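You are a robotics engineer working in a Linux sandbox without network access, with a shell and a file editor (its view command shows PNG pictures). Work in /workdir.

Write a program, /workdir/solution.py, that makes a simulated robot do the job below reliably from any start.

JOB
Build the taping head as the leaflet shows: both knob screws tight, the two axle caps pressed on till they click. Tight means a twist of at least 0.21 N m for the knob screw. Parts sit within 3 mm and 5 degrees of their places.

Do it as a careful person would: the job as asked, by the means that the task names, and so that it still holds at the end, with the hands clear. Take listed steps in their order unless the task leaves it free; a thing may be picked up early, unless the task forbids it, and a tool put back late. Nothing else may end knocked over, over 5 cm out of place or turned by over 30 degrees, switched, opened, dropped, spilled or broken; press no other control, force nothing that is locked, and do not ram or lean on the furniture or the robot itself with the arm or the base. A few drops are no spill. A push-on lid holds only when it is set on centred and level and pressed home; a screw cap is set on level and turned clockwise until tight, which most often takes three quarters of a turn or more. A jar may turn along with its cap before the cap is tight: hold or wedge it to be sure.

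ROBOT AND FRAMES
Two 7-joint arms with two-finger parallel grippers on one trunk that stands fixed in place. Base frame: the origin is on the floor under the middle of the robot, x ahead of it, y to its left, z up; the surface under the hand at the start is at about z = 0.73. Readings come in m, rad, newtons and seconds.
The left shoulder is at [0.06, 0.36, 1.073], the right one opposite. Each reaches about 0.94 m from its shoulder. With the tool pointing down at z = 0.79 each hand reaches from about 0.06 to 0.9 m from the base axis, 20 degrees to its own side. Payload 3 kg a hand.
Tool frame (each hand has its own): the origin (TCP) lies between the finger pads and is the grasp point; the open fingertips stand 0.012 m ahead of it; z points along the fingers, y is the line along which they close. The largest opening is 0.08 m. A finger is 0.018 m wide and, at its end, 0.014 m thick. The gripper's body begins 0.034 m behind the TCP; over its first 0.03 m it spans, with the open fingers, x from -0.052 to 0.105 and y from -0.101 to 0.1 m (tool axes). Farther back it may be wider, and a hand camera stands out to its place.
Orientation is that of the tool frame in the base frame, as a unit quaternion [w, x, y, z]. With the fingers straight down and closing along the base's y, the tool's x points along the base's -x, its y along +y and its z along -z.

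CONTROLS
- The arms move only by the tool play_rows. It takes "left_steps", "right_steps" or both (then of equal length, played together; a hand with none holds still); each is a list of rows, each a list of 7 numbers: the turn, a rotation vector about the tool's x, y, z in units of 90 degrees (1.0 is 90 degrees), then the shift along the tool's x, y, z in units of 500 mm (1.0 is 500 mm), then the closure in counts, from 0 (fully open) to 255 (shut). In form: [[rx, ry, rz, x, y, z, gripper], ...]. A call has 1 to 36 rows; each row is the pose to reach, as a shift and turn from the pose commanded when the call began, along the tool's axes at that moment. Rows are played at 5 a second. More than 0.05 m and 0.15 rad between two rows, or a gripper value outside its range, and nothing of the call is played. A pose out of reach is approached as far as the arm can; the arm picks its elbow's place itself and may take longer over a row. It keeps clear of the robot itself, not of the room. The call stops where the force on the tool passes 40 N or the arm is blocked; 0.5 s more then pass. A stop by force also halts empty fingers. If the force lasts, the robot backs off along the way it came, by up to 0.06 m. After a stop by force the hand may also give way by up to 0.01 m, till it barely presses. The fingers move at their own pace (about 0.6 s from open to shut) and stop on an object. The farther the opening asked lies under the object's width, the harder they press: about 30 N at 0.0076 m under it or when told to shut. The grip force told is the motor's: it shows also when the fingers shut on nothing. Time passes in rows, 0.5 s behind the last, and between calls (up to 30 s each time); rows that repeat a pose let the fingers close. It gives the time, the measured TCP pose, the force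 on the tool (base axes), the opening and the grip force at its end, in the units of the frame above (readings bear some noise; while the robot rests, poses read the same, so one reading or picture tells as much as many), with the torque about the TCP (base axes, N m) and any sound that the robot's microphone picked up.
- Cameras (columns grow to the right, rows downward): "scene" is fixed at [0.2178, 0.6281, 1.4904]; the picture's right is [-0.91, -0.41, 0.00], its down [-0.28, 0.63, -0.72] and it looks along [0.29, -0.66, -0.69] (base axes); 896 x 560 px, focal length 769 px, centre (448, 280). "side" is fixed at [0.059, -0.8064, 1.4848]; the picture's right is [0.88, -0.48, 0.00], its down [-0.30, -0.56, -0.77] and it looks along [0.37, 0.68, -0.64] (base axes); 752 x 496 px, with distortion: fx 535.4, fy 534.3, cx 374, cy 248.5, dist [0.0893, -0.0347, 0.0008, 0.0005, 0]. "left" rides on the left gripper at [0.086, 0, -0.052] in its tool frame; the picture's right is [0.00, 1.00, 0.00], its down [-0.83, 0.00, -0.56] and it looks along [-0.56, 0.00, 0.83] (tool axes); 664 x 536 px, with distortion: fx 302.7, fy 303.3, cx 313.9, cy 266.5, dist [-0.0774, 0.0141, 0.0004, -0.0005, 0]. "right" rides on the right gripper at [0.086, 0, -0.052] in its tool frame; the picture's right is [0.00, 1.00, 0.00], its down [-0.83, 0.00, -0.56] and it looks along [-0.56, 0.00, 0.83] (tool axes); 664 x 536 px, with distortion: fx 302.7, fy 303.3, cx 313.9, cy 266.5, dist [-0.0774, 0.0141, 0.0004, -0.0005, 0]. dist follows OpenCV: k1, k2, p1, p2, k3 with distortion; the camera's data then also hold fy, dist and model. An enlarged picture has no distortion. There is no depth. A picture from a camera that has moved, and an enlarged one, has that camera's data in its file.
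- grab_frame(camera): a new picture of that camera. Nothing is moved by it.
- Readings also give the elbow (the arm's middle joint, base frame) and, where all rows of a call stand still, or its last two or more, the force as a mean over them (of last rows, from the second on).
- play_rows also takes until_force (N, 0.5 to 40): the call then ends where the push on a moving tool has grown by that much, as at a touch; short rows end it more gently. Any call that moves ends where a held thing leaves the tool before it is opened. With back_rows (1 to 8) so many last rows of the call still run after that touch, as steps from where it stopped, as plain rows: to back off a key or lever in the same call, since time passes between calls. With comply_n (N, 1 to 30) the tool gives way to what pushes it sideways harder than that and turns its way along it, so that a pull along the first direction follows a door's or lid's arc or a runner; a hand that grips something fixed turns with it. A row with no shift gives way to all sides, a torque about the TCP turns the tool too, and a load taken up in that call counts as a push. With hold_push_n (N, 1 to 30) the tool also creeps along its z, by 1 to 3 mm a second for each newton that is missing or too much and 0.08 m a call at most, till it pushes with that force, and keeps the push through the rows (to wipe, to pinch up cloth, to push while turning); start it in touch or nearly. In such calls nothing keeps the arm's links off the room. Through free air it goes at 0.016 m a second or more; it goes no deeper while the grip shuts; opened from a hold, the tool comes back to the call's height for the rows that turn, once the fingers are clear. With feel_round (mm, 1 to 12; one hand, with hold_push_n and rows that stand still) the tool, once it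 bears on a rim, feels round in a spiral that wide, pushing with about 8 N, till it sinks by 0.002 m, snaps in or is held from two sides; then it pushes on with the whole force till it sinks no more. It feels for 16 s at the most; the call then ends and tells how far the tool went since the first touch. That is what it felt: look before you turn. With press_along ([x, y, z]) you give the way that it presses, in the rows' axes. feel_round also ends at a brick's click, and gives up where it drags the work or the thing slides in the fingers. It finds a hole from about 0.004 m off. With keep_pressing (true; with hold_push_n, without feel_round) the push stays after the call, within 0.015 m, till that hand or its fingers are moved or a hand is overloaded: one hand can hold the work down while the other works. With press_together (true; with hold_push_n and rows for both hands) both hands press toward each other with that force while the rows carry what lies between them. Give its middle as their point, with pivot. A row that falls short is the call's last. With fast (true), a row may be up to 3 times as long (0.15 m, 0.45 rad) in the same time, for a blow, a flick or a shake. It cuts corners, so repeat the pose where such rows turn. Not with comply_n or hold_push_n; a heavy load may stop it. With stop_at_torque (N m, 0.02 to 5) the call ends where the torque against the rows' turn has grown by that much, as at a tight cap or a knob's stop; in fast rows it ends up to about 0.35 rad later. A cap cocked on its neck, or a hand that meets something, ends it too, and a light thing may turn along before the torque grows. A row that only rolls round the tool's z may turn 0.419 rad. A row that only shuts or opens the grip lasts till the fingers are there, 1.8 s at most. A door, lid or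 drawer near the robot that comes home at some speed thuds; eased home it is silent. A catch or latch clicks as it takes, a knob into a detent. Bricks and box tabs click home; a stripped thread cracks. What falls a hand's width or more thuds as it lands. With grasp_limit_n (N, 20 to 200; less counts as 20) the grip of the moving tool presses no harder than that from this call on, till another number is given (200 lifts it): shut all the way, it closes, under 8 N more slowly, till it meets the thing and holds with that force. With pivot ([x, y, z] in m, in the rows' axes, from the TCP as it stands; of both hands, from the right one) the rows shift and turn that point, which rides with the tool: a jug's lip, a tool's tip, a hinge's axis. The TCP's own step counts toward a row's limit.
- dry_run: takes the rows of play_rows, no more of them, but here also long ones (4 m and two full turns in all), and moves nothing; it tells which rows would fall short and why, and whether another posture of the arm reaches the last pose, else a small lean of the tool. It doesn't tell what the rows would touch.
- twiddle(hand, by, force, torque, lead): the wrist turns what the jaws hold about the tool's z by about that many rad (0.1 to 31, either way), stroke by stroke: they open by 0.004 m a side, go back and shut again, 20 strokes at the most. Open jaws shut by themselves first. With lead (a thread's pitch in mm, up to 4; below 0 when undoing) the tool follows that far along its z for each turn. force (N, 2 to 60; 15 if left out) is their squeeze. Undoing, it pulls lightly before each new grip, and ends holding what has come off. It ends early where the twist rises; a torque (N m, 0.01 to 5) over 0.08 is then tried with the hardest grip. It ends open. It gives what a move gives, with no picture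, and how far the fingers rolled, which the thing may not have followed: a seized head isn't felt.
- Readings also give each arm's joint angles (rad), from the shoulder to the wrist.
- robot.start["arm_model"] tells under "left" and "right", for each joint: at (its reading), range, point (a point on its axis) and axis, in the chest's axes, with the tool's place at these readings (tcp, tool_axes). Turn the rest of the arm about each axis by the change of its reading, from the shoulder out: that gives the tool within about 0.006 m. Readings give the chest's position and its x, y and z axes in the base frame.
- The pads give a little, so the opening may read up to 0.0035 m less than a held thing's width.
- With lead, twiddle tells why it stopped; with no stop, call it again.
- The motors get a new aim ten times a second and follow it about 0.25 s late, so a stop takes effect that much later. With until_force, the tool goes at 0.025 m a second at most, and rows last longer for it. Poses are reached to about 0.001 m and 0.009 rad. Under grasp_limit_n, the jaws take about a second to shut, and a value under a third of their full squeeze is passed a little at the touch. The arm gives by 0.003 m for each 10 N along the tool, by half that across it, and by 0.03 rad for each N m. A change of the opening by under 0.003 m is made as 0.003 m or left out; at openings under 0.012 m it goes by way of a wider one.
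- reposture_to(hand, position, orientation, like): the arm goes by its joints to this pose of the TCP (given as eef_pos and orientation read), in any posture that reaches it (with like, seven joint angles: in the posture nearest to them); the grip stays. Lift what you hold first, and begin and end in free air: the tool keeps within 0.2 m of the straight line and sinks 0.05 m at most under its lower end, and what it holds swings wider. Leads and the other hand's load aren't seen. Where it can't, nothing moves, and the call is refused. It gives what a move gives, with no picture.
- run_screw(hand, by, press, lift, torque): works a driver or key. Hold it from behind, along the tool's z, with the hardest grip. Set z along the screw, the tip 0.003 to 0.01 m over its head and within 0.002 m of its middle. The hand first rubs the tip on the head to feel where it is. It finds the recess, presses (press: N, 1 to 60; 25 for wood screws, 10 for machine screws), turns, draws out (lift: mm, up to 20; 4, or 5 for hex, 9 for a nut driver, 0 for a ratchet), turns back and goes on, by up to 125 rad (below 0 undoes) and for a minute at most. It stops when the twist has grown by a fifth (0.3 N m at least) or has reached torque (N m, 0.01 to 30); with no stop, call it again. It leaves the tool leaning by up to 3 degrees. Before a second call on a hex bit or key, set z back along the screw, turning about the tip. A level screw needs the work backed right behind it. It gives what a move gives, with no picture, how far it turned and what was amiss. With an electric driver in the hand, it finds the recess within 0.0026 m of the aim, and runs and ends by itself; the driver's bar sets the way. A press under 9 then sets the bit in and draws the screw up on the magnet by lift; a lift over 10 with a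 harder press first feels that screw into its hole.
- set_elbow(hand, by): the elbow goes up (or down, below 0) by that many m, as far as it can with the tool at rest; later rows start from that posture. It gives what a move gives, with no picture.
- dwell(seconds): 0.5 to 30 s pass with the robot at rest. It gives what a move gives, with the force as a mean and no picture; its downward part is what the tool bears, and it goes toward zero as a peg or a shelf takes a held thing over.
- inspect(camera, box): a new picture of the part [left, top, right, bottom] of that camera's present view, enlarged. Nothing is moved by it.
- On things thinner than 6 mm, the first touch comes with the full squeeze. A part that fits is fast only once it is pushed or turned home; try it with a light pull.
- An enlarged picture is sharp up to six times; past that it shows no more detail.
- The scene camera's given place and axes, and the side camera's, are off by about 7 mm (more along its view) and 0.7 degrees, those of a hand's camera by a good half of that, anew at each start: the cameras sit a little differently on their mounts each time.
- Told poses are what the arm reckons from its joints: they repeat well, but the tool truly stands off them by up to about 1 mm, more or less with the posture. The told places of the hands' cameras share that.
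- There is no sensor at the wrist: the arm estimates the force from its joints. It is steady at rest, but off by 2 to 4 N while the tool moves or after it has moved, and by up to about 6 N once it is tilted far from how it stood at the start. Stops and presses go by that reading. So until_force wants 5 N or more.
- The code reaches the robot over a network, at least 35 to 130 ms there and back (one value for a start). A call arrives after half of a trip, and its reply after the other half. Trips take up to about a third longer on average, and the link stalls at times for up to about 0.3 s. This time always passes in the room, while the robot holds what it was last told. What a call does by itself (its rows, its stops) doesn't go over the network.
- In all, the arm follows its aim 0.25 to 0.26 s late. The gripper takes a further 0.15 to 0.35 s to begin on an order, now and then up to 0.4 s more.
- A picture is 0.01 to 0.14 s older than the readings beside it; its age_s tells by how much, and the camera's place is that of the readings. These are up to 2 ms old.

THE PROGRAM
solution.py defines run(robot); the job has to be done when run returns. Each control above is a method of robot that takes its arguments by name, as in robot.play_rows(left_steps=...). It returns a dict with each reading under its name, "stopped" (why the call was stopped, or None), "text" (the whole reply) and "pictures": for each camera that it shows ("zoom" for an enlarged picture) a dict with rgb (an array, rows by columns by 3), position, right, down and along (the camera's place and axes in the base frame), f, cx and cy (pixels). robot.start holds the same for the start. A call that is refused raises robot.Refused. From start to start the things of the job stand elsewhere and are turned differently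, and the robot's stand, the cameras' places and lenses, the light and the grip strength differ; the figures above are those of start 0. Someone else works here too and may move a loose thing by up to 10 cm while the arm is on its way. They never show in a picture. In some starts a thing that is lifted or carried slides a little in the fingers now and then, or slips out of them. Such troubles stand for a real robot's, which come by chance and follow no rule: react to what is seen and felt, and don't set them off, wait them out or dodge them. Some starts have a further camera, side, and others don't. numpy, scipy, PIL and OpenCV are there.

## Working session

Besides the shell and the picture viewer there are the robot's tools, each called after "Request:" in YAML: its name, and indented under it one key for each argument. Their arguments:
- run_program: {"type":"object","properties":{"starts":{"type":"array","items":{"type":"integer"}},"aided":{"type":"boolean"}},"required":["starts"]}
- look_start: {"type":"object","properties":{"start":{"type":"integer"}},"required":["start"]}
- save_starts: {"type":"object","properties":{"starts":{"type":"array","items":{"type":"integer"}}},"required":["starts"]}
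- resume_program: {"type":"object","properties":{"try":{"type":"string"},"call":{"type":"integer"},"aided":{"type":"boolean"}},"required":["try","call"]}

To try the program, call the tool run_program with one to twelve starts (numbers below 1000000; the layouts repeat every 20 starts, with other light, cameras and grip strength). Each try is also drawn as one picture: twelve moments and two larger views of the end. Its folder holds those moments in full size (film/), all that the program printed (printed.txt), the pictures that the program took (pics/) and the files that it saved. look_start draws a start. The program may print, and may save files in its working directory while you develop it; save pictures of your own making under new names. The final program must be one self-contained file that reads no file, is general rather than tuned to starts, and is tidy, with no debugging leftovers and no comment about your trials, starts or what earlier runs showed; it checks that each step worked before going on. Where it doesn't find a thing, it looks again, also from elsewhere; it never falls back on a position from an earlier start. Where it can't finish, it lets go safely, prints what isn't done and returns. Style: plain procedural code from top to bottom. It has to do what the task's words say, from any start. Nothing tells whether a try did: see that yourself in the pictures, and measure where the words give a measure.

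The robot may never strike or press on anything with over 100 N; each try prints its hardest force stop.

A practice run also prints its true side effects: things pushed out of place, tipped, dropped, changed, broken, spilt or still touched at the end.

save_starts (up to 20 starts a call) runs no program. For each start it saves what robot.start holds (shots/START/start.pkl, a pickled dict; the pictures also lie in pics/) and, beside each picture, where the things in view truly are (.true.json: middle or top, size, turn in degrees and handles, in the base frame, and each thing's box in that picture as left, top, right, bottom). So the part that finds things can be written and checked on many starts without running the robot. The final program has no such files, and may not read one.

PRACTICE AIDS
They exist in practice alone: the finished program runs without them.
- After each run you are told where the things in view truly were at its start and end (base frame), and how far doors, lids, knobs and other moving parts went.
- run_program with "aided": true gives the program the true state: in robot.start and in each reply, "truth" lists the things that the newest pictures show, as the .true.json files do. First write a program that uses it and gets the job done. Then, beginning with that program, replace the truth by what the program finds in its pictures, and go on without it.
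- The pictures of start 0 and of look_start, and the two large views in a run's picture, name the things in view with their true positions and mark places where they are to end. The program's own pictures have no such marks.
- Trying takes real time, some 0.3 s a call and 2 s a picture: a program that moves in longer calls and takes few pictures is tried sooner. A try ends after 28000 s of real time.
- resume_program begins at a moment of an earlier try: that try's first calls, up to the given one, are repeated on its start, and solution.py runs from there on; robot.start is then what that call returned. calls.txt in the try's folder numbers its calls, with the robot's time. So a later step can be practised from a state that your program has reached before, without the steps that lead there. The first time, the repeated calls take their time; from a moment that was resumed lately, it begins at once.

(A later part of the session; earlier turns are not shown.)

Request:
run_program:
  starts: [161,175,179,178,173,167,166,163,160,144,115,171]
  aided: true

```text
start 161: the program ran to its end; ended at 1492 s after 820 calls; force stops 0; side effects: none; picture: runs/046_start161/film.png
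truly, at the start (base frame, m): head frame middle [0.442, -0.011, 0.778], turned 91.0 degrees; spacer sleeve middle [0.423, 0.381, 0.764], turned -168.0 degrees; spacer sleeve middle [0.567, 0.071, 0.764], turned 18.0 degrees; guide roller middle [0.554, 0.25, 0.763], turned 62.0 degrees; guide roller middle [0.603, -0.039, 0.763], turned -14.0 degrees; guide roller middle [0.703, 0.214, 0.763], turned 39.0 degrees; wiper roller middle [0.454, 0.325, 0.763], turned -173.0 degrees; press roller middle [0.478, 0.174, 0.758], turned 20.0 degrees; flanged bush middle [0.337, 0.025, 0.739], turned 26.0 degrees; flanged bush middle [0.367, 0.151, 0.739], turned -102.0 degrees; tape chute middle [0.348, 0.257, 0.763], turned 26.0 degrees; cover plate middle [0.376, -0.314, 0.746], turned -92.0 degrees; knob screw middle [0.542, -0.243, 0.74], turned -42.0 degrees; knob screw middle [0.575, -0.201, 0.74], turned -151.0 degrees; axle cap middle [0.599, 0.014, 0.738], turned 147.0 degrees; axle cap middle [0.461, -0.163, 0.738], turned -30.0 degrees
truly, at the end (base frame, m): head frame middle [0.441, -0.011, 0.778], turned 91.0 degrees; spacer sleeve middle [0.391, 0.086, 0.777], turned 140.0 degrees; spacer sleeve middle [0.491, -0.108, 0.777], turned 79.0 degrees; guide roller middle [0.397, -0.024, 0.776], turned 22.0 degrees; guide roller middle [0.4, -0.099, 0.776], turned 32.0 degrees; guide roller middle [0.448, -0.067, 0.776], turned -140.0 degrees; wiper roller middle [0.477, 0.082, 0.776], turned -21.0 degrees; press roller middle [0.431, 0.033, 0.777], turned 45.0 degrees; flanged bush middle [0.43, 0.033, 0.752], turned 105.0 degrees; flanged bush middle [0.431, 0.033, 0.801], turned -155.0 degrees; tape chute middle [0.486, -0.012, 0.776], turned 91.0 degrees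; cover plate middle [0.441, -0.011, 0.826], turned 91.0 degrees; knob screw middle [0.391, 0.086, 0.821], turned -22.0 degrees; knob screw middle [0.491, -0.108, 0.821], turned -87.0 degrees; axle cap middle [0.43, 0.033, 0.825], turned 63.0 degrees; axle cap middle [0.477, 0.082, 0.825], turned -32.0 degrees

start 175: the program ran to its end; ended at 2412 s after 1424 calls; force stops 1, the hardest at 40 N; side effects: none; picture: runs/046_start175/film.png
truly, at the start (base frame, m): head frame middle [0.391, 0.03, 0.778], turned -178.0 degrees; spacer sleeve middle [0.295, 0.175, 0.764], turned 88.0 degrees; spacer sleeve middle [0.499, 0.219, 0.764], turned 91.0 degrees; guide roller middle [0.259, -0.131, 0.763], turned -91.0 degrees; guide roller middle [0.248, 0.268, 0.763], turned -49.0 degrees; guide roller middle [0.402, 0.195, 0.763], turned 103.0 degrees; wiper roller middle [0.53, 0.317, 0.763], turned 53.0 degrees; press roller middle [0.361, 0.421, 0.758], turned 136.0 degrees; flanged bush middle [0.429, -0.111, 0.739], turned 132.0 degrees; flanged bush middle [0.353, 0.147, 0.739], turned -69.0 degrees; tape chute middle [0.655, 0.266, 0.763], turned 81.0 degrees; cover plate middle [0.317, -0.286, 0.746], turned -93.0 degrees; knob screw middle [0.575, -0.31, 0.74], turned 64.0 degrees; knob screw middle [0.554, -0.268, 0.74], turned -17.0 degrees; axle cap middle [0.452, -0.16, 0.738], turned -174.0 degrees; axle cap middle [0.306, -0.134, 0.738], turned 113.0 degrees
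truly, at the end (base frame, m): head frame middle [0.391, 0.03, 0.778], turned -178.0 degrees; spacer sleeve middle [0.488, 0.081, 0.777], turned 61.0 degrees; spacer sleeve middle [0.294, -0.021, 0.777], turned -117.0 degrees; guide roller middle [0.404, -0.014, 0.776], turned -67.0 degrees; guide roller middle [0.446, 0.037, 0.776], turned -127.0 degrees; guide roller middle [0.48, -0.01, 0.776], turned 83.0 degrees; wiper roller middle [0.298, 0.065, 0.776], turned 23.0 degrees; press roller middle [0.346, 0.019, 0.777], turned -98.0 degrees; flanged bush middle [0.347, 0.018, 0.752], turned 76.0 degrees; flanged bush middle [0.347, 0.018, 0.801], turned -149.0 degrees; tape chute middle [0.391, 0.075, 0.776], turned -178.0 degrees; cover plate middle [0.39, 0.03, 0.826], turned -178.0 degrees; knob screw middle [0.487, 0.081, 0.821], turned 161.0 degrees; knob screw middle [0.294, -0.021, 0.821], turned 153.0 degrees; axle cap middle [0.347, 0.018, 0.825], turned 102.0 degrees; axle cap middle [0.298, 0.065, 0.825], turned -14.0 degrees

start 179: the program ran to its end; ended at 1390 s after 831 calls; force stops 0; side effects: none; picture: runs/046_start179/film.png
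truly, at the start (base frame, m): head frame middle [0.457, -0.054, 0.778], turned -90.0 degrees; spacer sleeve middle [0.452, 0.277, 0.764], turned -85.0 degrees; spacer sleeve middle [0.304, 0.318, 0.764], turned 37.0 degrees; guide roller middle [0.362, 0.102, 0.763], turned -158.0 degrees; guide roller middle [0.485, 0.214, 0.763], turned 87.0 degrees; guide roller middle [0.513, 0.114, 0.763], turned 48.0 degrees; wiper roller middle [0.599, 0.248, 0.763], turned 113.0 degrees; press roller middle [0.525, 0.323, 0.758], turned -132.0 degrees; flanged bush middle [0.603, -0.022, 0.739], turned 28.0 degrees; flanged bush middle [0.379, 0.252, 0.739], turned -86.0 degrees; tape chute middle [0.685, 0.151, 0.763], turned 129.0 degrees; cover plate middle [0.352, -0.35, 0.746], turned -99.0 degrees; knob screw middle [0.563, -0.24, 0.74], turned 134.0 degrees; knob screw middle [0.485, -0.413, 0.74], turned -177.0 degrees; axle cap middle [0.586, -0.133, 0.738], turned 157.0 degrees; axle cap middle [0.334, -0.16, 0.738], turned 70.0 degrees
truly, at the end (base frame, m): head frame middle [0.456, -0.054, 0.778], turned -90.0 degrees; spacer sleeve middle [0.407, 0.043, 0.777], turned -124.0 degrees; spacer sleeve middle [0.505, -0.152, 0.777], turned -84.0 degrees; guide roller middle [0.5, -0.042, 0.776], turned -159.0 degrees; guide roller middle [0.498, 0.034, 0.776], turned 57.0 degrees; guide roller middle [0.45, 0.002, 0.776], turned 34.0 degrees; wiper roller middle [0.418, -0.146, 0.776], turned 67.0 degrees; press roller middle [0.466, -0.098, 0.777], turned -135.0 degrees; flanged bush middle [0.466, -0.098, 0.752], turned -59.0 degrees; flanged bush middle [0.466, -0.098, 0.801], turned 173.0 degrees; tape chute middle [0.411, -0.053, 0.776], turned -90.0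 degrees; cover plate middle [0.456, -0.054, 0.826], turned -90.0 degrees; knob screw middle [0.408, 0.044, 0.821], turned 146.0 degrees; knob screw middle [0.656, -0.245, 0.747], turned -93.0 degrees; axle cap middle [0.661, 0.395, 0.738], turned 133.0 degrees; axle cap middle [0.334, -0.16, 0.738], turned 70.0 degrees
Stopped: no way was found to take the knob screw to its place.
Not fitted: knob screw, axle cap, axle cap

start 178: the program ran to its end; ended at 603 s after 424 calls; force stops 0; side effects: none; picture: runs/046_start178/film.png
truly, at the start (base frame, m): head frame middle [0.521, 0.011, 0.778], turned 179.0 degrees; spacer sleeve middle [0.655, 0.215, 0.764], turned -77.0 degrees; spacer sleeve middle [0.497, 0.221, 0.764], turned 78.0 degrees; guide roller middle [0.518, 0.394, 0.763], turned -115.0 degrees; guide roller middle [0.488, 0.142, 0.763], turned 0.0 degrees; guide roller middle [0.341, 0.187, 0.763], turned 168.0 degrees; wiper roller middle [0.618, 0.354, 0.763], turned -123.0 degrees; press roller middle [0.44, 0.506, 0.758], turned -63.0 degrees; flanged bush middle [0.403, 0.238, 0.739], turned -68.0 degrees; flanged bush middle [0.498, 0.313, 0.739], turned -89.0 degrees; tape chute middle [0.555, 0.304, 0.763], turned 116.0 degrees; cover plate middle [0.404, -0.249, 0.746], turned -89.0 degrees; knob screw middle [0.675, -0.196, 0.74], turned 38.0 degrees; knob screw middle [0.512, -0.129, 0.74], turned 158.0 degrees; axle cap middle [0.344, -0.084, 0.738], turned 22.0 degrees; axle cap middle [0.721, -0.136, 0.738], turned -95.0 degrees
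truly, at the end (base frame, m): head frame middle [0.521, 0.011, 0.778], turned 179.0 degrees; spacer sleeve middle [0.655, 0.215, 0.764], turned -77.0 degrees; spacer sleeve middle [0.497, 0.221, 0.764], turned 78.0 degrees; guide roller middle [0.608, -0.033, 0.776], turned -148.0 degrees; guide roller middle [0.533, -0.034, 0.776], turned -13.0 degrees; guide roller middle [0.577, 0.016, 0.776], turned 167.0 degrees; wiper roller middle [0.43, 0.049, 0.776], turned -178.0 degrees; press roller middle [0.477, 0.001, 0.777], turned -135.0 degrees; flanged bush middle [0.477, 0.001, 0.752], turned -148.0 degrees; flanged bush middle [0.477, 0.001, 0.801], turned -5.0 degrees; tape chute middle [0.596, 0.591, 0.74], turned 68.0 degrees; cover plate middle [0.404, -0.249, 0.746], turned -89.0 degrees; knob screw middle [0.675, -0.196, 0.74], turned 38.0 degrees; knob screw middle [0.512, -0.129, 0.74], turned 158.0 degrees; axle cap middle [0.344, -0.084, 0.738], turned 22.0 degrees; axle cap middle [0.721, -0.136, 0.738], turned -95.0 degrees
Stopped: the tape chute does not go home.
Not fitted: tape chute, spacer sleeve, spacer sleeve, cover plate, knob screw, knob screw, axle cap, axle cap

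start 173: the program ran to its end; ended at 1456 s after 812 calls; force stops 0; side effects: none; picture: runs/046_start173/film.png
truly, at the start (base frame, m): head frame middle [0.571, 0.061, 0.778], turned -76.0 degrees; spacer sleeve middle [0.367, 0.326, 0.764], turned -62.0 degrees; spacer sleeve middle [0.608, 0.432, 0.764], turned 16.0 degrees; guide roller middle [0.348, 0.003, 0.763], turned -87.0 degrees; guide roller middle [0.405, 0.394, 0.763], turned -152.0 degrees; guide roller middle [0.449, 0.22, 0.763], turned -150.0 degrees; wiper roller middle [0.527, 0.262, 0.763], turned 136.0 degrees; press roller middle [0.429, 0.132, 0.758], turned 148.0 degrees; flanged bush middle [0.36, 0.064, 0.739], turned 159.0 degrees; flanged bush middle [0.376, 0.236, 0.739], turned -113.0 degrees; tape chute middle [0.442, 0.325, 0.763], turned 125.0 degrees; cover plate middle [0.411, -0.251, 0.746], turned 97.0 degrees; knob screw middle [0.609, -0.279, 0.74], turned -142.0 degrees; knob screw middle [0.524, -0.13, 0.74], turned 75.0 degrees; axle cap middle [0.605, -0.199, 0.738], turned -158.0 degrees; axle cap middle [0.599, -0.148, 0.738], turned -91.0 degrees
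truly, at the end (base frame, m): head frame middle [0.571, 0.061, 0.778], turned -76.0 degrees; spacer sleeve middle [0.502, 0.144, 0.777], turned -105.0 degrees; spacer sleeve middle [0.642, -0.023, 0.777], turned -80.0 degrees; guide roller middle [0.591, 0.156, 0.776], turned -111.0 degrees; guide roller middle [0.552, 0.114, 0.776], turned 171.0 degrees; guide roller middle [0.611, 0.083, 0.776], turned -165.0 degrees; wiper roller middle [0.557, -0.038, 0.776], turned 119.0 degrees; press roller middle [0.592, 0.02, 0.777], turned -121.0 degrees; flanged bush middle [0.592, 0.02, 0.752], turned -161.0 degrees; flanged bush middle [0.592, 0.021, 0.801], turned -176.0 degrees; tape chute middle [0.528, 0.052, 0.776], turned 104.0 degrees; cover plate middle [0.572, 0.061, 0.826], turned -76.0 degrees; knob screw middle [0.641, -0.023, 0.821], turned -42.0 degrees; knob screw middle [0.501, 0.144, 0.821], turned -42.0 degrees; axle cap middle [0.592, 0.02, 0.825], turned -124.0 degrees; axle cap middle [0.557, -0.038, 0.825], turned -76.0 degrees

start 167: the program ran to its end; ended at 235 s after 138 calls; force stops 0; side effects: none; picture: runs/046_start167/film.png
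truly, at the start (base frame, m): head frame middle [0.489, -0.042, 0.778], turned -18.0 degrees; spacer sleeve middle [0.29, 0.155, 0.764], turned 88.0 degrees; spacer sleeve middle [0.503, 0.257, 0.764], turned -4.0 degrees; guide roller middle [0.359, 0.378, 0.763], turned 115.0 degrees; guide roller middle [0.428, 0.204, 0.763], turned 111.0 degrees; guide roller middle [0.342, 0.195, 0.763], turned 99.0 degrees; wiper roller middle [0.573, 0.281, 0.763], turned 48.0 degrees; press roller middle [0.557, 0.115, 0.758], turned 25.0 degrees; flanged bush middle [0.321, -0.072, 0.739], turned -65.0 degrees; flanged bush middle [0.333, 0.144, 0.739], turned -88.0 degrees; tape chute middle [0.403, 0.129, 0.763], turned 129.0 degrees; cover plate middle [0.383, -0.408, 0.746], turned 104.0 degrees; knob screw middle [0.593, -0.286, 0.74], turned 136.0 degrees; knob screw middle [0.591, -0.381, 0.74], turned -160.0 degrees; axle cap middle [0.584, -0.203, 0.738], turned -63.0 degrees; axle cap middle [0.323, -0.177, 0.738], turned 113.0 degrees
truly, at the end (base frame, m): head frame middle [0.489, -0.042, 0.778], turned -18.0 degrees; spacer sleeve middle [0.29, 0.155, 0.764], turned 88.0 degrees; spacer sleeve middle [0.503, 0.257, 0.764], turned -4.0 degrees; guide roller middle [0.359, 0.378, 0.763], turned 115.0 degrees; guide roller middle [0.428, 0.204, 0.763], turned 111.0 degrees; guide roller middle [0.342, 0.195, 0.763], turned 99.0 degrees; wiper roller middle [0.573, 0.281, 0.763], turned 48.0 degrees; press roller middle [0.557, 0.115, 0.758], turned 25.0 degrees; flanged bush middle [0.658, -0.106, 0.739], turned -68.0 degrees; flanged bush middle [0.333, 0.144, 0.739], turned -88.0 degrees; tape chute middle [0.632, -0.523, 0.74], turned 145.0 degrees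; cover plate middle [0.383, -0.408, 0.746], turned 104.0 degrees; knob screw middle [0.593, -0.286, 0.74], turned 136.0 degrees; knob screw middle [0.591, -0.381, 0.74], turned -160.0 degrees; axle cap middle [0.584, -0.203, 0.738], turned -63.0 degrees; axle cap middle [0.323, -0.177, 0.738], turned 113.0 degrees
Stopped: no way was found to take the lower flanged bush to its place.
Not fitted: lower flanged bush, press roller, upper flanged bush, guide roller, guide roller, guide roller, wiper roller, tape chute, spacer sleeve, spacer sleeve, cover plate, knob screw, knob screw, axle cap, axle cap

start 166: the program ran to its end; ended at 1851 s after 1025 calls; force stops 0; side effects: none; picture: runs/046_start166/film.png
truly, at the start (base frame, m): head frame middle [0.408, -0.049, 0.778], turned -90.0 degrees; spacer sleeve middle [0.565, -0.075, 0.764], turned -133.0 degrees; spacer sleeve middle [0.426, 0.397, 0.764], turned -134.0 degrees; guide roller middle [0.509, 0.227, 0.763], turned -2.0 degrees; guide roller middle [0.551, 0.212, 0.763], turned -93.0 degrees; guide roller middle [0.258, -0.03, 0.763], turned 103.0 degrees; wiper roller middle [0.402, 0.127, 0.763], turned 178.0 degrees; press roller middle [0.292, -0.095, 0.758], turned 174.0 degrees; flanged bush middle [0.46, 0.108, 0.739], turned 127.0 degrees; flanged bush middle [0.356, 0.239, 0.739], turned -128.0 degrees; tape chute middle [0.32, 0.127, 0.763], turned -147.0 degrees; cover plate middle [0.287, -0.312, 0.746], turned -90.0 degrees; knob screw middle [0.469, -0.443, 0.74], turned 26.0 degrees; knob screw middle [0.439, -0.191, 0.74], turned -165.0 degrees; axle cap middle [0.224, -0.167, 0.738], turned -47.0 degrees; axle cap middle [0.557, 0.0, 0.738], turned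 114.0 degrees
truly, at the end (base frame, m): head frame middle [0.407, -0.05, 0.778], turned -90.0 degrees; spacer sleeve middle [0.456, -0.147, 0.777], turned -118.0 degrees; spacer sleeve middle [0.358, 0.048, 0.777], turned -179.0 degrees; guide roller middle [0.448, 0.038, 0.776], turned -54.0 degrees; guide roller middle [0.451, -0.037, 0.776], turned -144.0 degrees; guide roller middle [0.4, 0.006, 0.776], turned -77.0 degrees; wiper roller middle [0.37, -0.142, 0.776], turned 158.0 degrees; press roller middle [0.417, -0.093, 0.777], turned -89.0 degrees; flanged bush middle [0.417, -0.093, 0.752], turned -179.0 degrees; flanged bush middle [0.417, -0.093, 0.801], turned 174.0 degrees; tape chute middle [0.363, -0.047, 0.776], turned -90.0 degrees; cover plate middle [0.407, -0.05, 0.826], turned -89.0 degrees; knob screw middle [0.456, -0.147, 0.821], turned 89.0 degrees; knob screw middle [0.358, 0.048, 0.821], turned -155.0 degrees; axle cap middle [0.37, -0.142, 0.825], turned -14.0 degrees; axle cap middle [0.417, -0.094, 0.825], turned 46.0 degrees

start 163: the program ran to its end; ended at 1439 s after 857 calls; force stops 0; side effects: none; picture: runs/046_start163/film.png
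truly, at the start (base frame, m): head frame middle [0.65, -0.05, 0.778], turned -90.0 degrees; spacer sleeve middle [0.782, 0.264, 0.764], turned -68.0 degrees; spacer sleeve middle [0.728, 0.175, 0.764], turned 151.0 degrees; guide roller middle [0.639, 0.257, 0.763], turned 127.0 degrees; guide roller middle [0.534, 0.052, 0.763], turned -9.0 degrees; guide roller middle [0.581, 0.185, 0.763], turned -4.0 degrees; wiper roller middle [0.576, 0.109, 0.763], turned -162.0 degrees; press roller middle [0.553, 0.272, 0.758], turned -41.0 degrees; flanged bush middle [0.711, 0.392, 0.739], turned 153.0 degrees; flanged bush middle [0.63, 0.207, 0.739], turned -94.0 degrees; tape chute middle [0.68, 0.105, 0.763], turned 10.0 degrees; cover plate middle [0.601, -0.327, 0.746], turned -90.0 degrees; knob screw middle [0.537, -0.046, 0.74], turned 179.0 degrees; knob screw middle [0.745, -0.118, 0.74], turned -90.0 degrees; axle cap middle [0.829, -0.217, 0.738], turned -50.0 degrees; axle cap middle [0.502, -0.315, 0.738], turned -44.0 degrees
truly, at the end (base frame, m): head frame middle [0.649, -0.05, 0.778], turned -90.0 degrees; spacer sleeve middle [0.697, -0.149, 0.777], turned -77.0 degrees; spacer sleeve middle [0.602, 0.048, 0.777], turned 133.0 degrees; guide roller middle [0.694, -0.039, 0.776], turned 117.0 degrees; guide roller middle [0.644, 0.006, 0.776], turned -116.0 degrees; guide roller middle [0.692, 0.037, 0.776], turned -33.0 degrees; wiper roller middle [0.612, -0.142, 0.776], turned -120.0 degrees; press roller middle [0.659, -0.095, 0.777], turned -159.0 degrees; flanged bush middle [0.659, -0.094, 0.752], turned 132.0 degrees; flanged bush middle [0.659, -0.095, 0.801], turned -156.0 degrees; tape chute middle [0.605, -0.049, 0.776], turned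 -90.0 degrees; cover plate middle [0.649, -0.05, 0.826], turned -90.0 degrees; knob screw middle [0.697, -0.148, 0.821], turned -90.0 degrees; knob screw middle [0.601, 0.048, 0.821], turned -12.0 degrees; axle cap middle [0.611, -0.142, 0.825], turned 25.0 degrees; axle cap middle [0.659, -0.094, 0.825], turned -18.0 degrees

start 160: the program ran to its end; ended at 1632 s after 917 calls; force stops 0; side effects: none; picture: runs/046_start160/film.png
truly, at the start (base frame, m): head frame middle [0.445, -0.008, 0.778], turned -85.0 degrees; spacer sleeve middle [0.491, 0.192, 0.764], turned -99.0 degrees; spacer sleeve middle [0.689, 0.316, 0.764], turned 137.0 degrees; guide roller middle [0.421, 0.236, 0.763], turned 148.0 degrees; guide roller middle [0.336, -0.032, 0.763], turned -83.0 degrees; guide roller middle [0.335, 0.174, 0.763], turned 112.0 degrees; wiper roller middle [0.649, 0.198, 0.763], turned -75.0 degrees; press roller middle [0.58, 0.057, 0.758], turned -97.0 degrees; flanged bush middle [0.321, -0.161, 0.739], turned 178.0 degrees; flanged bush middle [0.415, 0.152, 0.739], turned -76.0 degrees; tape chute middle [0.466, 0.263, 0.763], turned -85.0 degrees; cover plate middle [0.455, -0.454, 0.746], turned -92.0 degrees; knob screw middle [0.648, -0.326, 0.74], turned -102.0 degrees; knob screw middle [0.575, -0.257, 0.74], turned 71.0 degrees; axle cap middle [0.512, -0.185, 0.738], turned 26.0 degrees; axle cap middle [0.583, -0.485, 0.738], turned -34.0 degrees
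truly, at the end (base frame, m): head frame middle [0.444, -0.009, 0.778], turned -84.0 degrees; spacer sleeve middle [0.501, -0.102, 0.777], turned -124.0 degrees; spacer sleeve middle [0.386, 0.083, 0.777], turned 104.0 degrees; guide roller middle [0.433, 0.046, 0.776], turned 4.0 degrees; guide roller middle [0.486, 0.007, 0.776], turned 6.0 degrees; guide roller middle [0.477, 0.082, 0.776], turned 107.0 degrees; wiper roller middle [0.415, -0.104, 0.776], turned -104.0 degrees; press roller middle [0.458, -0.052, 0.777], turned 134.0 degrees; flanged bush middle [0.458, -0.052, 0.752], turned -178.0 degrees; flanged bush middle [0.458, -0.052, 0.801], turned -89.0 degrees; tape chute middle [0.399, -0.011, 0.776], turned -84.0 degrees; cover plate middle [0.444, -0.009, 0.826], turned -84.0 degrees; knob screw middle [0.655, 0.311, 0.747], turned -61.0 degrees; knob screw middle [0.386, 0.084, 0.821], turned 172.0 degrees; axle cap middle [0.512, -0.185, 0.738], turned 26.0 degrees; axle cap middle [0.583, -0.485, 0.738], turned -34.0 degrees
Stopped: the knob screw could not be fitted.
Not fitted: knob screw, axle cap, axle cap

start 144: the program ran to its end; ended at 1931 s after 1060 calls; force stops 0; side effects: none; picture: runs/046_start144/film.png
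truly, at the start (base frame, m): head frame middle [0.585, -0.044, 0.778], turned 82.0 degrees; spacer sleeve middle [0.529, 0.116, 0.764], turned 45.0 degrees; spacer sleeve middle [0.397, 0.321, 0.764], turned 113.0 degrees; guide roller middle [0.372, 0.223, 0.763], turned 67.0 degrees; guide roller middle [0.443, -0.155, 0.763], turned -118.0 degrees; guide roller middle [0.527, 0.185, 0.763], turned -168.0 degrees; wiper roller middle [0.608, 0.298, 0.763], turned 139.0 degrees; press roller middle [0.615, 0.217, 0.758], turned -106.0 degrees; flanged bush middle [0.461, 0.155, 0.739], turned -25.0 degrees; flanged bush middle [0.377, 0.108, 0.739], turned -78.0 degrees; tape chute middle [0.453, -0.022, 0.763], turned -51.0 degrees; cover plate middle [0.441, -0.349, 0.746], turned -89.0 degrees; knob screw middle [0.387, -0.168, 0.74], turned 58.0 degrees; knob screw middle [0.673, -0.372, 0.74], turned -39.0 degrees; axle cap middle [0.428, 0.052, 0.738], turned -136.0 degrees; axle cap middle [0.379, -0.056, 0.738], turned -148.0 degrees
truly, at the end (base frame, m): head frame middle [0.584, -0.044, 0.778], turned 82.0 degrees; spacer sleeve middle [0.55, 0.059, 0.777], turned -64.0 degrees; spacer sleeve middle [0.618, -0.148, 0.777], turned 177.0 degrees; guide roller middle [0.538, -0.051, 0.776], turned 54.0 degrees; guide roller middle [0.582, -0.101, 0.776], turned -146.0 degrees; guide roller middle [0.53, -0.126, 0.776], turned 169.0 degrees; wiper roller middle [0.634, 0.042, 0.776], turned 158.0 degrees; press roller middle [0.58, 0.0, 0.777], turned -133.0 degrees; flanged bush middle [0.58, 0.0, 0.752], turned -82.0 degrees; flanged bush middle [0.58, 0.001, 0.801], turned 142.0 degrees; tape chute middle [0.627, -0.052, 0.776], turned 82.0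 degrees; cover plate middle [0.584, -0.044, 0.826], turned 82.0 degrees; knob screw middle [0.618, -0.148, 0.821], turned 158.0 degrees; knob screw middle [0.55, 0.059, 0.821], turned 139.0 degrees; axle cap middle [0.634, 0.042, 0.825], turned -85.0 degrees; axle cap middle [0.58, 0.001, 0.825], turned -157.0 degrees

start 115: the program ran to its end; ended at 2554 s after 1449 calls; force stops 0; side effects: none; picture: runs/046_start115/film.png
truly, at the start (base frame, m): head frame middle [0.391, 0.03, 0.778], turned -178.0 degrees; spacer sleeve middle [0.295, 0.175, 0.764], turned 88.0 degrees; spacer sleeve middle [0.499, 0.219, 0.764], turned 91.0 degrees; guide roller middle [0.259, -0.131, 0.763], turned -91.0 degrees; guide roller middle [0.248, 0.268, 0.763], turned -49.0 degrees; guide roller middle [0.402, 0.195, 0.763], turned 103.0 degrees; wiper roller middle [0.53, 0.317, 0.763], turned 53.0 degrees; press roller middle [0.361, 0.421, 0.758], turned 136.0 degrees; flanged bush middle [0.429, -0.111, 0.739], turned 132.0 degrees; flanged bush middle [0.353, 0.147, 0.739], turned -69.0 degrees; tape chute middle [0.655, 0.266, 0.763], turned 81.0 degrees; cover plate middle [0.317, -0.286, 0.746], turned -93.0 degrees; knob screw middle [0.575, -0.31, 0.74], turned 64.0 degrees; knob screw middle [0.554, -0.268, 0.74], turned -17.0 degrees; axle cap middle [0.452, -0.16, 0.738], turned -174.0 degrees; axle cap middle [0.306, -0.134, 0.738], turned 113.0 degrees
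truly, at the end (base frame, m): head frame middle [0.391, 0.029, 0.778], turned -178.0 degrees; spacer sleeve middle [0.295, -0.022, 0.777], turned 94.0 degrees; spacer sleeve middle [0.487, 0.081, 0.777], turned 81.0 degrees; guide roller middle [0.404, -0.014, 0.776], turned -66.0 degrees; guide roller middle [0.447, 0.037, 0.776], turned 107.0 degrees; guide roller middle [0.48, -0.009, 0.776], turned 54.0 degrees; wiper roller middle [0.298, 0.064, 0.776], turned 12.0 degrees; press roller middle [0.347, 0.017, 0.777], turned -11.0 degrees; flanged bush middle [0.347, 0.018, 0.752], turned 96.0 degrees; flanged bush middle [0.347, 0.017, 0.801], turned 2.0 degrees; tape chute middle [0.391, 0.074, 0.776], turned -178.0 degrees; cover plate middle [0.391, 0.029, 0.826], turned -178.0 degrees; knob screw middle [0.295, -0.022, 0.821], turned 177.0 degrees; knob screw middle [0.487, 0.081, 0.821], turned 136.0 degrees; axle cap middle [0.298, 0.064, 0.825], turned 60.0 degrees; axle cap middle [0.347, 0.018, 0.825], turned -155.0 degrees

start 171: the program ran to its end; ended at 1836 s after 1031 calls; force stops 0; side effects: none; picture: runs/046_start171/film.png
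truly, at the start (base frame, m): head frame middle [0.503, -0.069, 0.778], turned 90.0 degrees; spacer sleeve middle [0.639, 0.373, 0.764], turned -95.0 degrees; spacer sleeve middle [0.674, 0.198, 0.764], turned 110.0 degrees; guide roller middle [0.596, 0.14, 0.763], turned 13.0 degrees; guide roller middle [0.423, 0.263, 0.763], turned -63.0 degrees; guide roller middle [0.697, 0.252, 0.763], turned 146.0 degrees; wiper roller middle [0.654, -0.026, 0.763], turned -62.0 degrees; press roller middle [0.407, 0.318, 0.758], turned 179.0 degrees; flanged bush middle [0.383, -0.019, 0.739], turned 6.0 degrees; flanged bush middle [0.474, 0.093, 0.739], turned -76.0 degrees; tape chute middle [0.378, 0.047, 0.763], turned -40.0 degrees; cover plate middle [0.411, -0.367, 0.746], turned -95.0 degrees; knob screw middle [0.641, -0.146, 0.74], turned -13.0 degrees; knob screw middle [0.414, -0.126, 0.74], turned 5.0 degrees; axle cap middle [0.66, -0.303, 0.738], turned 40.0 degrees; axle cap middle [0.673, -0.438, 0.738], turned -34.0 degrees
truly, at the end (base frame, m): head frame middle [0.502, -0.069, 0.778], turned 90.0 degrees; spacer sleeve middle [0.551, -0.166, 0.777], turned -151.0 degrees; spacer sleeve middle [0.454, 0.029, 0.777], turned 95.0 degrees; guide roller middle [0.461, -0.157, 0.776], turned -19.0 degrees; guide roller middle [0.458, -0.081, 0.776], turned -89.0 degrees; guide roller middle [0.508, -0.124, 0.776], turned 173.0 degrees; wiper roller middle [0.54, 0.023, 0.776], turned -126.0 degrees; press roller middle [0.492, -0.025, 0.777], turned 136.0 degrees; flanged bush middle [0.492, -0.024, 0.752], turned -41.0 degrees; flanged bush middle [0.492, -0.025, 0.801], turned -76.0 degrees; tape chute middle [0.547, -0.07, 0.776], turned -89.0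 degrees; cover plate middle [0.503, -0.068, 0.826], turned 90.0 degrees; knob screw middle [0.453, 0.029, 0.821], turned 119.0 degrees; knob screw middle [0.551, -0.166, 0.821], turned -57.0 degrees; axle cap middle [0.492, -0.025, 0.825], turned 118.0 degrees; axle cap middle [0.539, 0.024, 0.825], turned 141.0 degrees
```

```bash
cd /workdir/dev; grep -c LEANT ../runs/046_*/log.txt | tr '\n' ' '; echo; grep -H "HOVER.*False" ../runs/046_*/log.txt | cut -c12-150 | head -20; sed -n '/===== step 7/,$p' ../runs/046_start178/log.txt | grep -vE "dry|residual" | cut -c1-220 | tail -60
```

```text
../runs/046_start115/log.txt:0 ../runs/046_start144/log.txt:0 ../runs/046_start160/log.txt:0 ../runs/046_start161/log.txt:0 ../runs/046_start163/log.txt:0 ../runs/046_start166/log.txt:0 ../runs/046_start167/log.txt:0 ../runs/046_start171/log.txt:0 ../runs/046_start173/log.txt:0 ../runs/046_start175/log.txt:0 ../runs/046_start178/log.txt:0 ../runs/046_start179/log.txt:0 
_start115/log.txt:[189 303s]   HOVER left False 0.127 [0.347  0.018  0.8039]y-108t0.2
_start115/log.txt:[923 1481s]   HOVER right False 0.124 [0.3916 0.0744 0.8014]y-178t0.1
_start115/log.txt:[1345 2402s]   HOVER right False 0.157 [0.3476 0.018  0.8349]y62t0.2
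_start115/log.txt:[1405 2487s]   HOVER right False 0.173 [0.2959 0.0716 0.8332]y-258t64.7
_start144/log.txt:[259 391s] HOVER right False 0.117 [ 0.7206 -0.1446  0.7869]y-29t28.9
_start160/log.txt:[851 1492s]  HOVER right False -0.001 [ 0.6838 -0.0202  0.7467]y-2t25.0
_start160/log.txt:[859 1511s]  HOVER left False -0.002 [ 0.6839 -0.0202  0.7467]y-2t25.0
_start160/log.txt:[865 1519s]  HOVER left False -0.002 [ 0.6839 -0.0202  0.7467]y-2t25.0
_start160/log.txt:[873 1538s]  HOVER right False -0.002 [ 0.6839 -0.0202  0.7467]y-2t25.0
_start160/log.txt:[880 1556s]  HOVER right False 0.002 [ 0.6834 -0.0202  0.7469]y-182t30.0
_start160/log.txt:[890 1583s]  HOVER left False -0.001 [ 0.6834 -0.0202  0.7469]y-182t30.0
_start161/log.txt:[247 399s]   HOVER right False 0.147 [ 0.5997 -0.602   0.7509]y20t32.2
_start161/log.txt:[744 1265s] HOVER right False -0.003 [ 0.6557 -0.0348  0.7715]y-143t28.3
_start163/log.txt:[166 251s] HOVER left False 0.005 [0.8561 0.0226 0.774 ]y-12t34.4
_start163/log.txt:[811 1386s] HOVER right False -0.017 [ 0.8569 -0.1105  0.759 ]y18t28.9
_start171/log.txt:[480 781s]  HOVER right False 0.098 [ 0.6534 -0.0262  0.7873]y-13t0.0
_start175/log.txt:[216 335s]   HOVER left False 0.136 [0.3484 0.0163 0.7989]y-78t9.8
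_start175/log.txt:[510 686s]   HOVER right False 0.152 [ 0.623  -0.5293  0.7479]y30t15.2
_start175/log.txt:[512 686s]   HOVER right False 0.152 [ 0.563  -0.5893  0.7479]y30t15.2
_start175/log.txt:[514 686s]   HOVER right False 0.152 [ 0.4656 -0.599   0.7479]y0t15.2
[377 533s] ===== step 7 chute
[379 533s] < next_move = (chute@[0.552 0.605 0.74 ], left, [0.5725 0.5966 0.7518]y-21t45.2, ([0.5245 0.0561 0.7436]y-181t0.0), head@[0.522 0.01  0.78 ]) cpu0.1
[379 533s] > take  left chute@[0.552 0.605 0.74 ] [-0.0007 -0.0104  0.0551]y-270t45.7
[384 541s]  fit measure_thing chute share 1.00 n82 d[-0.7  0.4  0.3] r[ 0.2 -0.8 -0. ]
[386 543s]  fit measure_thing chute share 1.00 n82 d[ 0.4 -0.2  0.1] r[-0.1 -0.1  0. ]
[388 547s]   play_rows {'until_force': 10} |  | F [0.8, 0.4, -1.2] M [0.16, 0.16, -0.23] gap 0.0714 z 0.7515
[389 549s]  < grasp = True cpu0.0
[390 551s]  play_rows {} | stopped in row 8 (left hand): the held thing left the tool; the commanded pose is now the measured one | F [1.4, 0.3, -2.9] M [0.3, 0.3, -0.23] gap 0.0289 z 0.8383
[390 551s] < take = True cpu0.2
[390 551s] > put  left head@[0.522 0.01  0.78 ] ([-0.002  -0.046   0.0133]y0t0.0)
[393 557s]  < line_up = None cpu0.0
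[393 557s] < put = None cpu0.0
[396 560s]   fit measure_thing head share 0.83 n1037 d[-0.3 -0.3  0.8] r[-0.   0.   0.1]
[397 560s]   fit seated chute share 0.29 n87 d[-0.1 -0.2 -0. ] r[ 0.1 -0.   0.1]
[398 560s]   fit seated chute share 0.24 n91 d[ 0.2 -0.1 -0.3] r[0.  0.1 0.1]
[398 560s]  < gap_over = 0.0842972005656365 cpu1.0
[401 568s]   play_rows {'until_force': 10} |  | F [1.0, 0.1, -0.3] M [-0.11, 0.06, -0.38] gap 0.0701 z 0.8827
[402 569s]  < grasp = False cpu0.0
[405 572s]   fit measure_thing head share 0.82 n1025 d[ 0.1  0.2 -0.1] r[ 0.1 -0.   0. ]
[406 572s]   fit seated chute share 0.27 n105 d[-0.4 -0.3 -1.6] r[ 0.1 -0.   0.3]
[407 572s]   fit seated chute share 0.24 n107 d[-0.2  0.2 -1.4] r[-0.  -0.2 -0.1]
[407 572s]  < gap_over = 0.08347337137763378 cpu1.0
[410 581s]   play_rows {'until_force': 10} |  | F [1.1, 0.3, -1.1] M [0.05, -0.07, -0.48] gap 0.0699 z 0.882
[411 582s]  < grasp = False cpu0.0
[414 585s]   fit measure_thing head share 0.83 n1020 d[-0.  -0.1 -0. ] r[ 0.  0. -0.]
[415 585s]   fit seated chute share 0.30 n105 d[-0.4 -0.1 -1. ] r[-0.  -0.   0.2]
[416 585s]   fit seated chute share 0.23 n106 d[-0.6 -0.5 -0.6] r[ 0.1 -0.1  0.1]
[416 585s]  < gap_over = 0.08280880387726586 cpu1.0
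[419 593s]   play_rows {'until_force': 10} |  | F [-0.8, 0.5, -4.0] M [-0.23, -0.18, -0.26] gap 0.0699 z 0.881
[420 595s]  < grasp = False cpu0.0
[424 603s] end
```

```bash
cd /workdir/dev; sed -n '/===== step 12/,$p' ../runs/046_start160/log.txt | grep -vE "dry|residual|confirmed|truly|find |play_rows \{'until_force': 10\} \|  \|" | cut -c1-200 | tail -90
```

```text
[755 1336s] < leave = None cpu3.0
[757 1336s] < next_move = (screw@[ 0.385 -0.643  0.74 ], right, [ 0.3913 -0.6321  0.7491]y61t35.0, ([ 0.5651 -0.4227  0.7478]y-270t0.0, [ 0.565  -0.3587  0.7479]y-270t0.0), block@[ 0.565 -0.391  0.745
[757 1336s] > take  right screw@[ 0.385 -0.643  0.74 ] [-0.003  -0.0001  0.0322]y1t30.0
[762 1341s]  fit measure_thing screw share 0.96 n134 d[ 0.2 -0.3 -0.4] r[-0.3 -0.5  0. ]
[764 1344s]  fit measure_thing screw share 0.95 n132 d[ 0.1  0.4 -0.3] r[-0.5 -0.8 -0.5]
[767 1349s]  < grasp = True cpu0.0
[768 1353s] < take = True cpu0.2
[768 1353s] > put  right block@[ 0.565 -0.391  0.745] ([-0.032  0.     0.018]y0t0.0, [ 0.032 -0.     0.018]y0t0.0)
[772 1357s]   fit grip screw share 0.97 n113 d[-0.3 -0.3 -0.3] r[-0.   0.1  0. ] TRUE d[0.3 0.5 0.2] tilt 1 vs 0.4
[773 1357s]   fit measure_thing block share 1.00 n127 d[0.6 0.5 0.1] r[ 0. -0.  0.]
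[775 1360s]   fit grip screw share 0.96 n113 d[-0.3  0.  -0.2] r[-0.   0.1  0. ] TRUE d[ 0.9  0.9 -0.3] tilt 1 vs 0.1
[776 1360s]   fit measure_thing block share 0.97 n161 d[0.1 0.  0. ] r[0.  0.  0.1]
[777 1362s]  < line_up = [ 0.5657 -0.3582  0.748 ]y40t0.0 cpu0.2
[778 1364s]  lowered True [0.2 0.1 0.3]
[778 1364s] < put = [ 0.5657 -0.3582  0.748 ]y40t0.0 cpu0.2
[778 1364s] > leave  right [ 0.5657 -0.3582  0.748 ]y40t0.0
[780 1368s]  > look_for  (screw@[ 0.566 -0.358  0.765])
[792 1392s]    fit measure_thing screw share 1.00 n89 d[-0.1 -0.2 -0. ] r[-0.   0.   1.4]
[792 1392s]  < look_for = None cpu4.2
[792 1392s] < leave = None cpu4.2
[794 1392s] < next_move = (screw@[ 0.565 -0.359  0.765], right, [ 0.5651 -0.3589  0.781 ]y47t0.0, ([ 0.5019 -0.1027  0.8074]y-84t0.2), head@[ 0.444 -0.01   0.787]) cpu0.0
[794 1392s] > take  right screw@[ 0.565 -0.359  0.765] [-0.     0.     0.033]y0t0.0
[799 1395s]  fit measure_thing screw share 0.97 n88 d[ 0.1 -0.1  0. ] r[-0.   0.  -0.6]
[801 1397s]  fit measure_thing screw share 1.00 n82 d[ 0.2  0.3 -0.2] r[-0.   0.  -0.5]
[804 1402s]  < grasp = True cpu0.0
[805 1405s] < take = True cpu0.2
[809 1410s] set_elbow {'hand': 'right', 'by': 0.3} | right hand out of reach, approached as far as the arm can: row 1 | F [-1.0, -1.2, -2.7] M [0.13, -0.23, -0.09] gap 0.0266 z 0.8947
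[809 1410s] HOVER right True 0.005 [ 0.6858 -0.0233  0.7672]y-260t29.6
[811 1413s] FOREARM right 0.009  [ 0.6853 -0.0228  0.7665]y-260t29.5
[811 1413s] FORCED DROP at foot screw
[812 1415s] FOREARM right 0.009  [ 0.6853 -0.0228  0.7666]y-260t29.5
[813 1418s] > look_for  (screw@[ 0.693 -0.022  0.753])
[825 1442s]   fit measure_thing screw share 0.95 n110 d[-0.  -0.4 -0.2] r[-0.7  0.5 -0.2]
[825 1442s] < look_for = None cpu3.5
[825 1442s] FORCED gap to board -7.2 tilt 65
[825 1442s]  > rake  screw@[ 0.697 -0.022  0.74 ]
[830 1451s]   approach ('right', '[ 0.6942 -0.0223  0.7718]y0t10.0', 'z', array([ 0.17,  0.  , -0.98]), 'd', array([-0.036,  0.   ]))
[831 1454s]   play_rows {'until_force': 6} | stopped in row 10 (right hand): the force on the tool changed by as much as was asked; the commanded pose now lies on the row's line, as far along as the t
[832 1458s]   play_rows {'hold_push_n': 8, 'press_along': [0.17669707312079724, -0.0012742120859699304, 0.9842644567056678]} |  | F [-0.1, 0.0, 0.3] M [0.09, -0.12, 0.0] gap 0.0 z 0.751
[833 1461s]   > look_for  (screw@[ 0.697 -0.022  0.74 ])
[845 1480s]     fit measure_thing screw share 0.91 n179 d[-0.2 -0.3 -0. ] r[ 0.  -0.  -2.8]
[845 1480s]   < look_for = None cpu1.6
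[845 1480s]  < rake = True cpu1.8
[847 1480s]  < next_move = (screw@[ 0.686 -0.02   0.747], right, [ 0.6838 -0.0202  0.7467]y-2t25.0, ([0.6385 0.3899 0.7573]y0t80.0, [0.6408 0.3813 0.7573]y30t80.0, [0.6471 0.375  0.7573]y60t80.0, [0.6
[847 1480s] < next_move = (screw@[ 0.686 -0.02   0.747], right, [ 0.6838 -0.0202  0.7467]y-2t25.0, ([0.6385 0.3899 0.7573]y0t80.0, [0.6408 0.3813 0.7573]y30t80.0, [0.6471 0.375  0.7573]y60t80.0, [0.65
[847 1480s] > take  right screw@[ 0.686 -0.02   0.747] [-0.0025 -0.      0.0182]y-180t25.0
[851 1492s]  set_elbow {'hand': 'right', 'by': 0.3} | right hand out of reach, approached as far as the arm can: row 1 | F [1.1, 1.8, -2.5] M [-0.1, -0.21, -0.13] gap 0.04 z 0.8753
[851 1492s]  HOVER right False -0.001 [ 0.6838 -0.0202  0.7467]y-2t25.0
[851 1492s] < take = False cpu0.0
[855 1502s] < next_move = (screw@[ 0.686 -0.02   0.747], left, [ 0.6839 -0.0202  0.7467]y-2t25.0, ([0.6385 0.3899 0.7573]y0t80.0, [0.6408 0.3813 0.7573]y30t80.0, [0.6471 0.375  0.7573]y60t80.0, [0.655
[855 1502s] > take  left screw@[ 0.686 -0.02   0.747] [-0.0025  0.      0.0182]y-180t25.0
[859 1511s]  set_elbow {'hand': 'left', 'by': 0.3} | left hand out of reach, approached as far as the arm can: row 1 | F [0.3, -0.2, 1.5] M [0.07, 0.17, 0.08] gap 0.0394 z 0.8747
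[859 1511s]  HOVER left False -0.002 [ 0.6839 -0.0202  0.7467]y-2t25.0
[859 1511s] < take = False cpu0.0
[861 1511s] < next_move = (screw@[ 0.686 -0.02   0.747], left, [ 0.6839 -0.0202  0.7467]y-2t25.0, ([0.6385 0.3899 0.7573]y0t80.0, [0.6408 0.3813 0.7573]y30t80.0, [0.6471 0.375  0.7573]y60t80.0, [0.655
[861 1511s] > take  left screw@[ 0.686 -0.02   0.747] [-0.0025  0.      0.0182]y-180t25.0
[865 1519s]  set_elbow {'hand': 'left', 'by': 0.3} | left hand out of reach, approached as far as the arm can: row 1 | F [-0.7, -0.5, 2.6] M [-0.01, 0.14, 0.05] gap 0.0394 z 0.8751
[865 1519s]  HOVER left False -0.002 [ 0.6839 -0.0202  0.7467]y-2t25.0
[865 1519s] < take = False cpu0.0
[869 1530s] < next_move = (screw@[ 0.686 -0.02   0.747], right, [ 0.6839 -0.0202  0.7467]y-2t25.0, ([0.6385 0.3899 0.7573]y0t80.0, [0.6408 0.3813 0.7573]y30t80.0, [0.6471 0.375  0.7573]y60t80.0, [0.65
[869 1530s] > take  right screw@[ 0.686 -0.02   0.747] [-0.0025  0.      0.0182]y-180t25.0
[873 1538s]  set_elbow {'hand': 'right', 'by': 0.3} | right hand out of reach, approached as far as the arm can: row 1 | F [0.0, 0.0, -2.6] M [-0.05, -0.12, -0.14] gap 0.04 z 0.8729
[873 1538s]  HOVER right False -0.002 [ 0.6839 -0.0202  0.7467]y-2t25.0
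[873 1538s] < take = False cpu0.0
[875 1538s] < next_move = (screw@[ 0.686 -0.02   0.747], right, [ 0.6834 -0.0202  0.7469]y-182t30.0, ([0.6557 0.3899 0.765 ]y0t0.0, [0.6557 0.3099 0.765 ]y0t0.0, [0.5157 0.3699 0.765 ]y0t0.0, [ 0.3957
[875 1538s] > take  right screw@[ 0.686 -0.02   0.747] [0.003 0.    0.018]y-180t30.0
[880 1556s]  set_elbow {'hand': 'right', 'by': 0.3} | right hand out of reach, approached as far as the arm can: row 1 | F [1.2, -0.1, 0.5] M [0.04, 0.14, -0.11] gap 0.04 z 0.8758
[880 1556s]  HOVER right False 0.002 [ 0.6834 -0.0202  0.7469]y-182t30.0
[880 1556s] < take = False cpu0.0
[885 1572s] < next_move = (screw@[ 0.686 -0.02   0.747], left, [ 0.6834 -0.0202  0.7469]y-182t30.0, ([0.6557 0.3899 0.765 ]y0t0.0, [0.6557 0.3099 0.765 ]y0t0.0, [0.5157 0.3699 0.765 ]y0t0.0, [ 0.3957 
[885 1572s] > take  left screw@[ 0.686 -0.02   0.747] [-0.003 -0.     0.018]y0t30.0
[890 1583s]  set_elbow {'hand': 'left', 'by': 0.3} | left hand out of reach, approached as far as the arm can: row 1 | F [1.0, -2.1, 2.5] M [0.19, 0.38, 0.08] gap 0.0394 z 0.8767
[890 1583s]  HOVER left False -0.001 [ 0.6834 -0.0202  0.7469]y-182t30.0
[890 1583s] < take = False cpu0.0
[892 1583s] < next_move = (screw@[ 0.686 -0.02   0.747], left, [ 0.6848 -0.0202  0.7459]y-2t15.0, ([0.6557 0.3899 0.765 ]y0t0.0, [0.6557 0.3099 0.765 ]y0t0.0, [0.5157 0.3699 0.765 ]y0t0.0, [ 0.3957 -0
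[892 1583s] > take  left screw@[ 0.686 -0.02   0.747] [-0.0016  0.      0.019 ]y-180t15.0
[898 1600s]  fit measure_thing screw share 0.92 n166 d[ 1.3  0.4 -0.1] r[-0.  -0.   2.3]
[900 1603s]  fit measure_thing screw share 0.92 n165 d[ 0.2 -0.4  0.3] r[ 0. -0. -1.]
[903 1608s]  < grasp = True cpu0.0
[904 1612s] < take = True cpu0.2
[904 1612s] > put  left None ([0.6557 0.3899 0.765 ]y0t0.0, [0.6557 0.3099 0.765 ]y0t0.0, [0.5157 0.3699 0.765 ]y0t0.0, [ 0.3957 -0.6501  0.765 ]y0t0.0, [ 0.4757 -0.6501  0.765 ]y0t0.0)
[908 1616s]   fit grip screw share 0.93 n152 d[0.1 0.8 0. ] r[-0. -0. -0.] TRUE d[ 1.8 -0.7  0.1] tilt 179 vs 179.6
[910 1619s]   fit grip screw share 0.93 n152 d[ 0.1 -0.1 -0.1] r[-0. -0.  0.] TRUE d[ 1.5 -0.6 -0. ] tilt 180 vs 179.8
[911 1620s]  < line_up = [0.6557 0.3099 0.765 ]y-230t0.0 cpu0.1
[912 1622s]  lowered True [ 1.  -0.1  0.5]
[912 1622s] < put = [0.6557 0.3099 0.765 ]y-230t0.0 cpu0.2
[912 1622s] > leave  left [0.6557 0.3099 0.765 ]y-230t0.0
[915 1627s]  fit measure_thing screw share 0.91 n166 d[-0.3  0.9  0.1] r[-0.  -0.   0.2]
[915 1627s] < leave = None cpu0.1
[917 1632s] end
```

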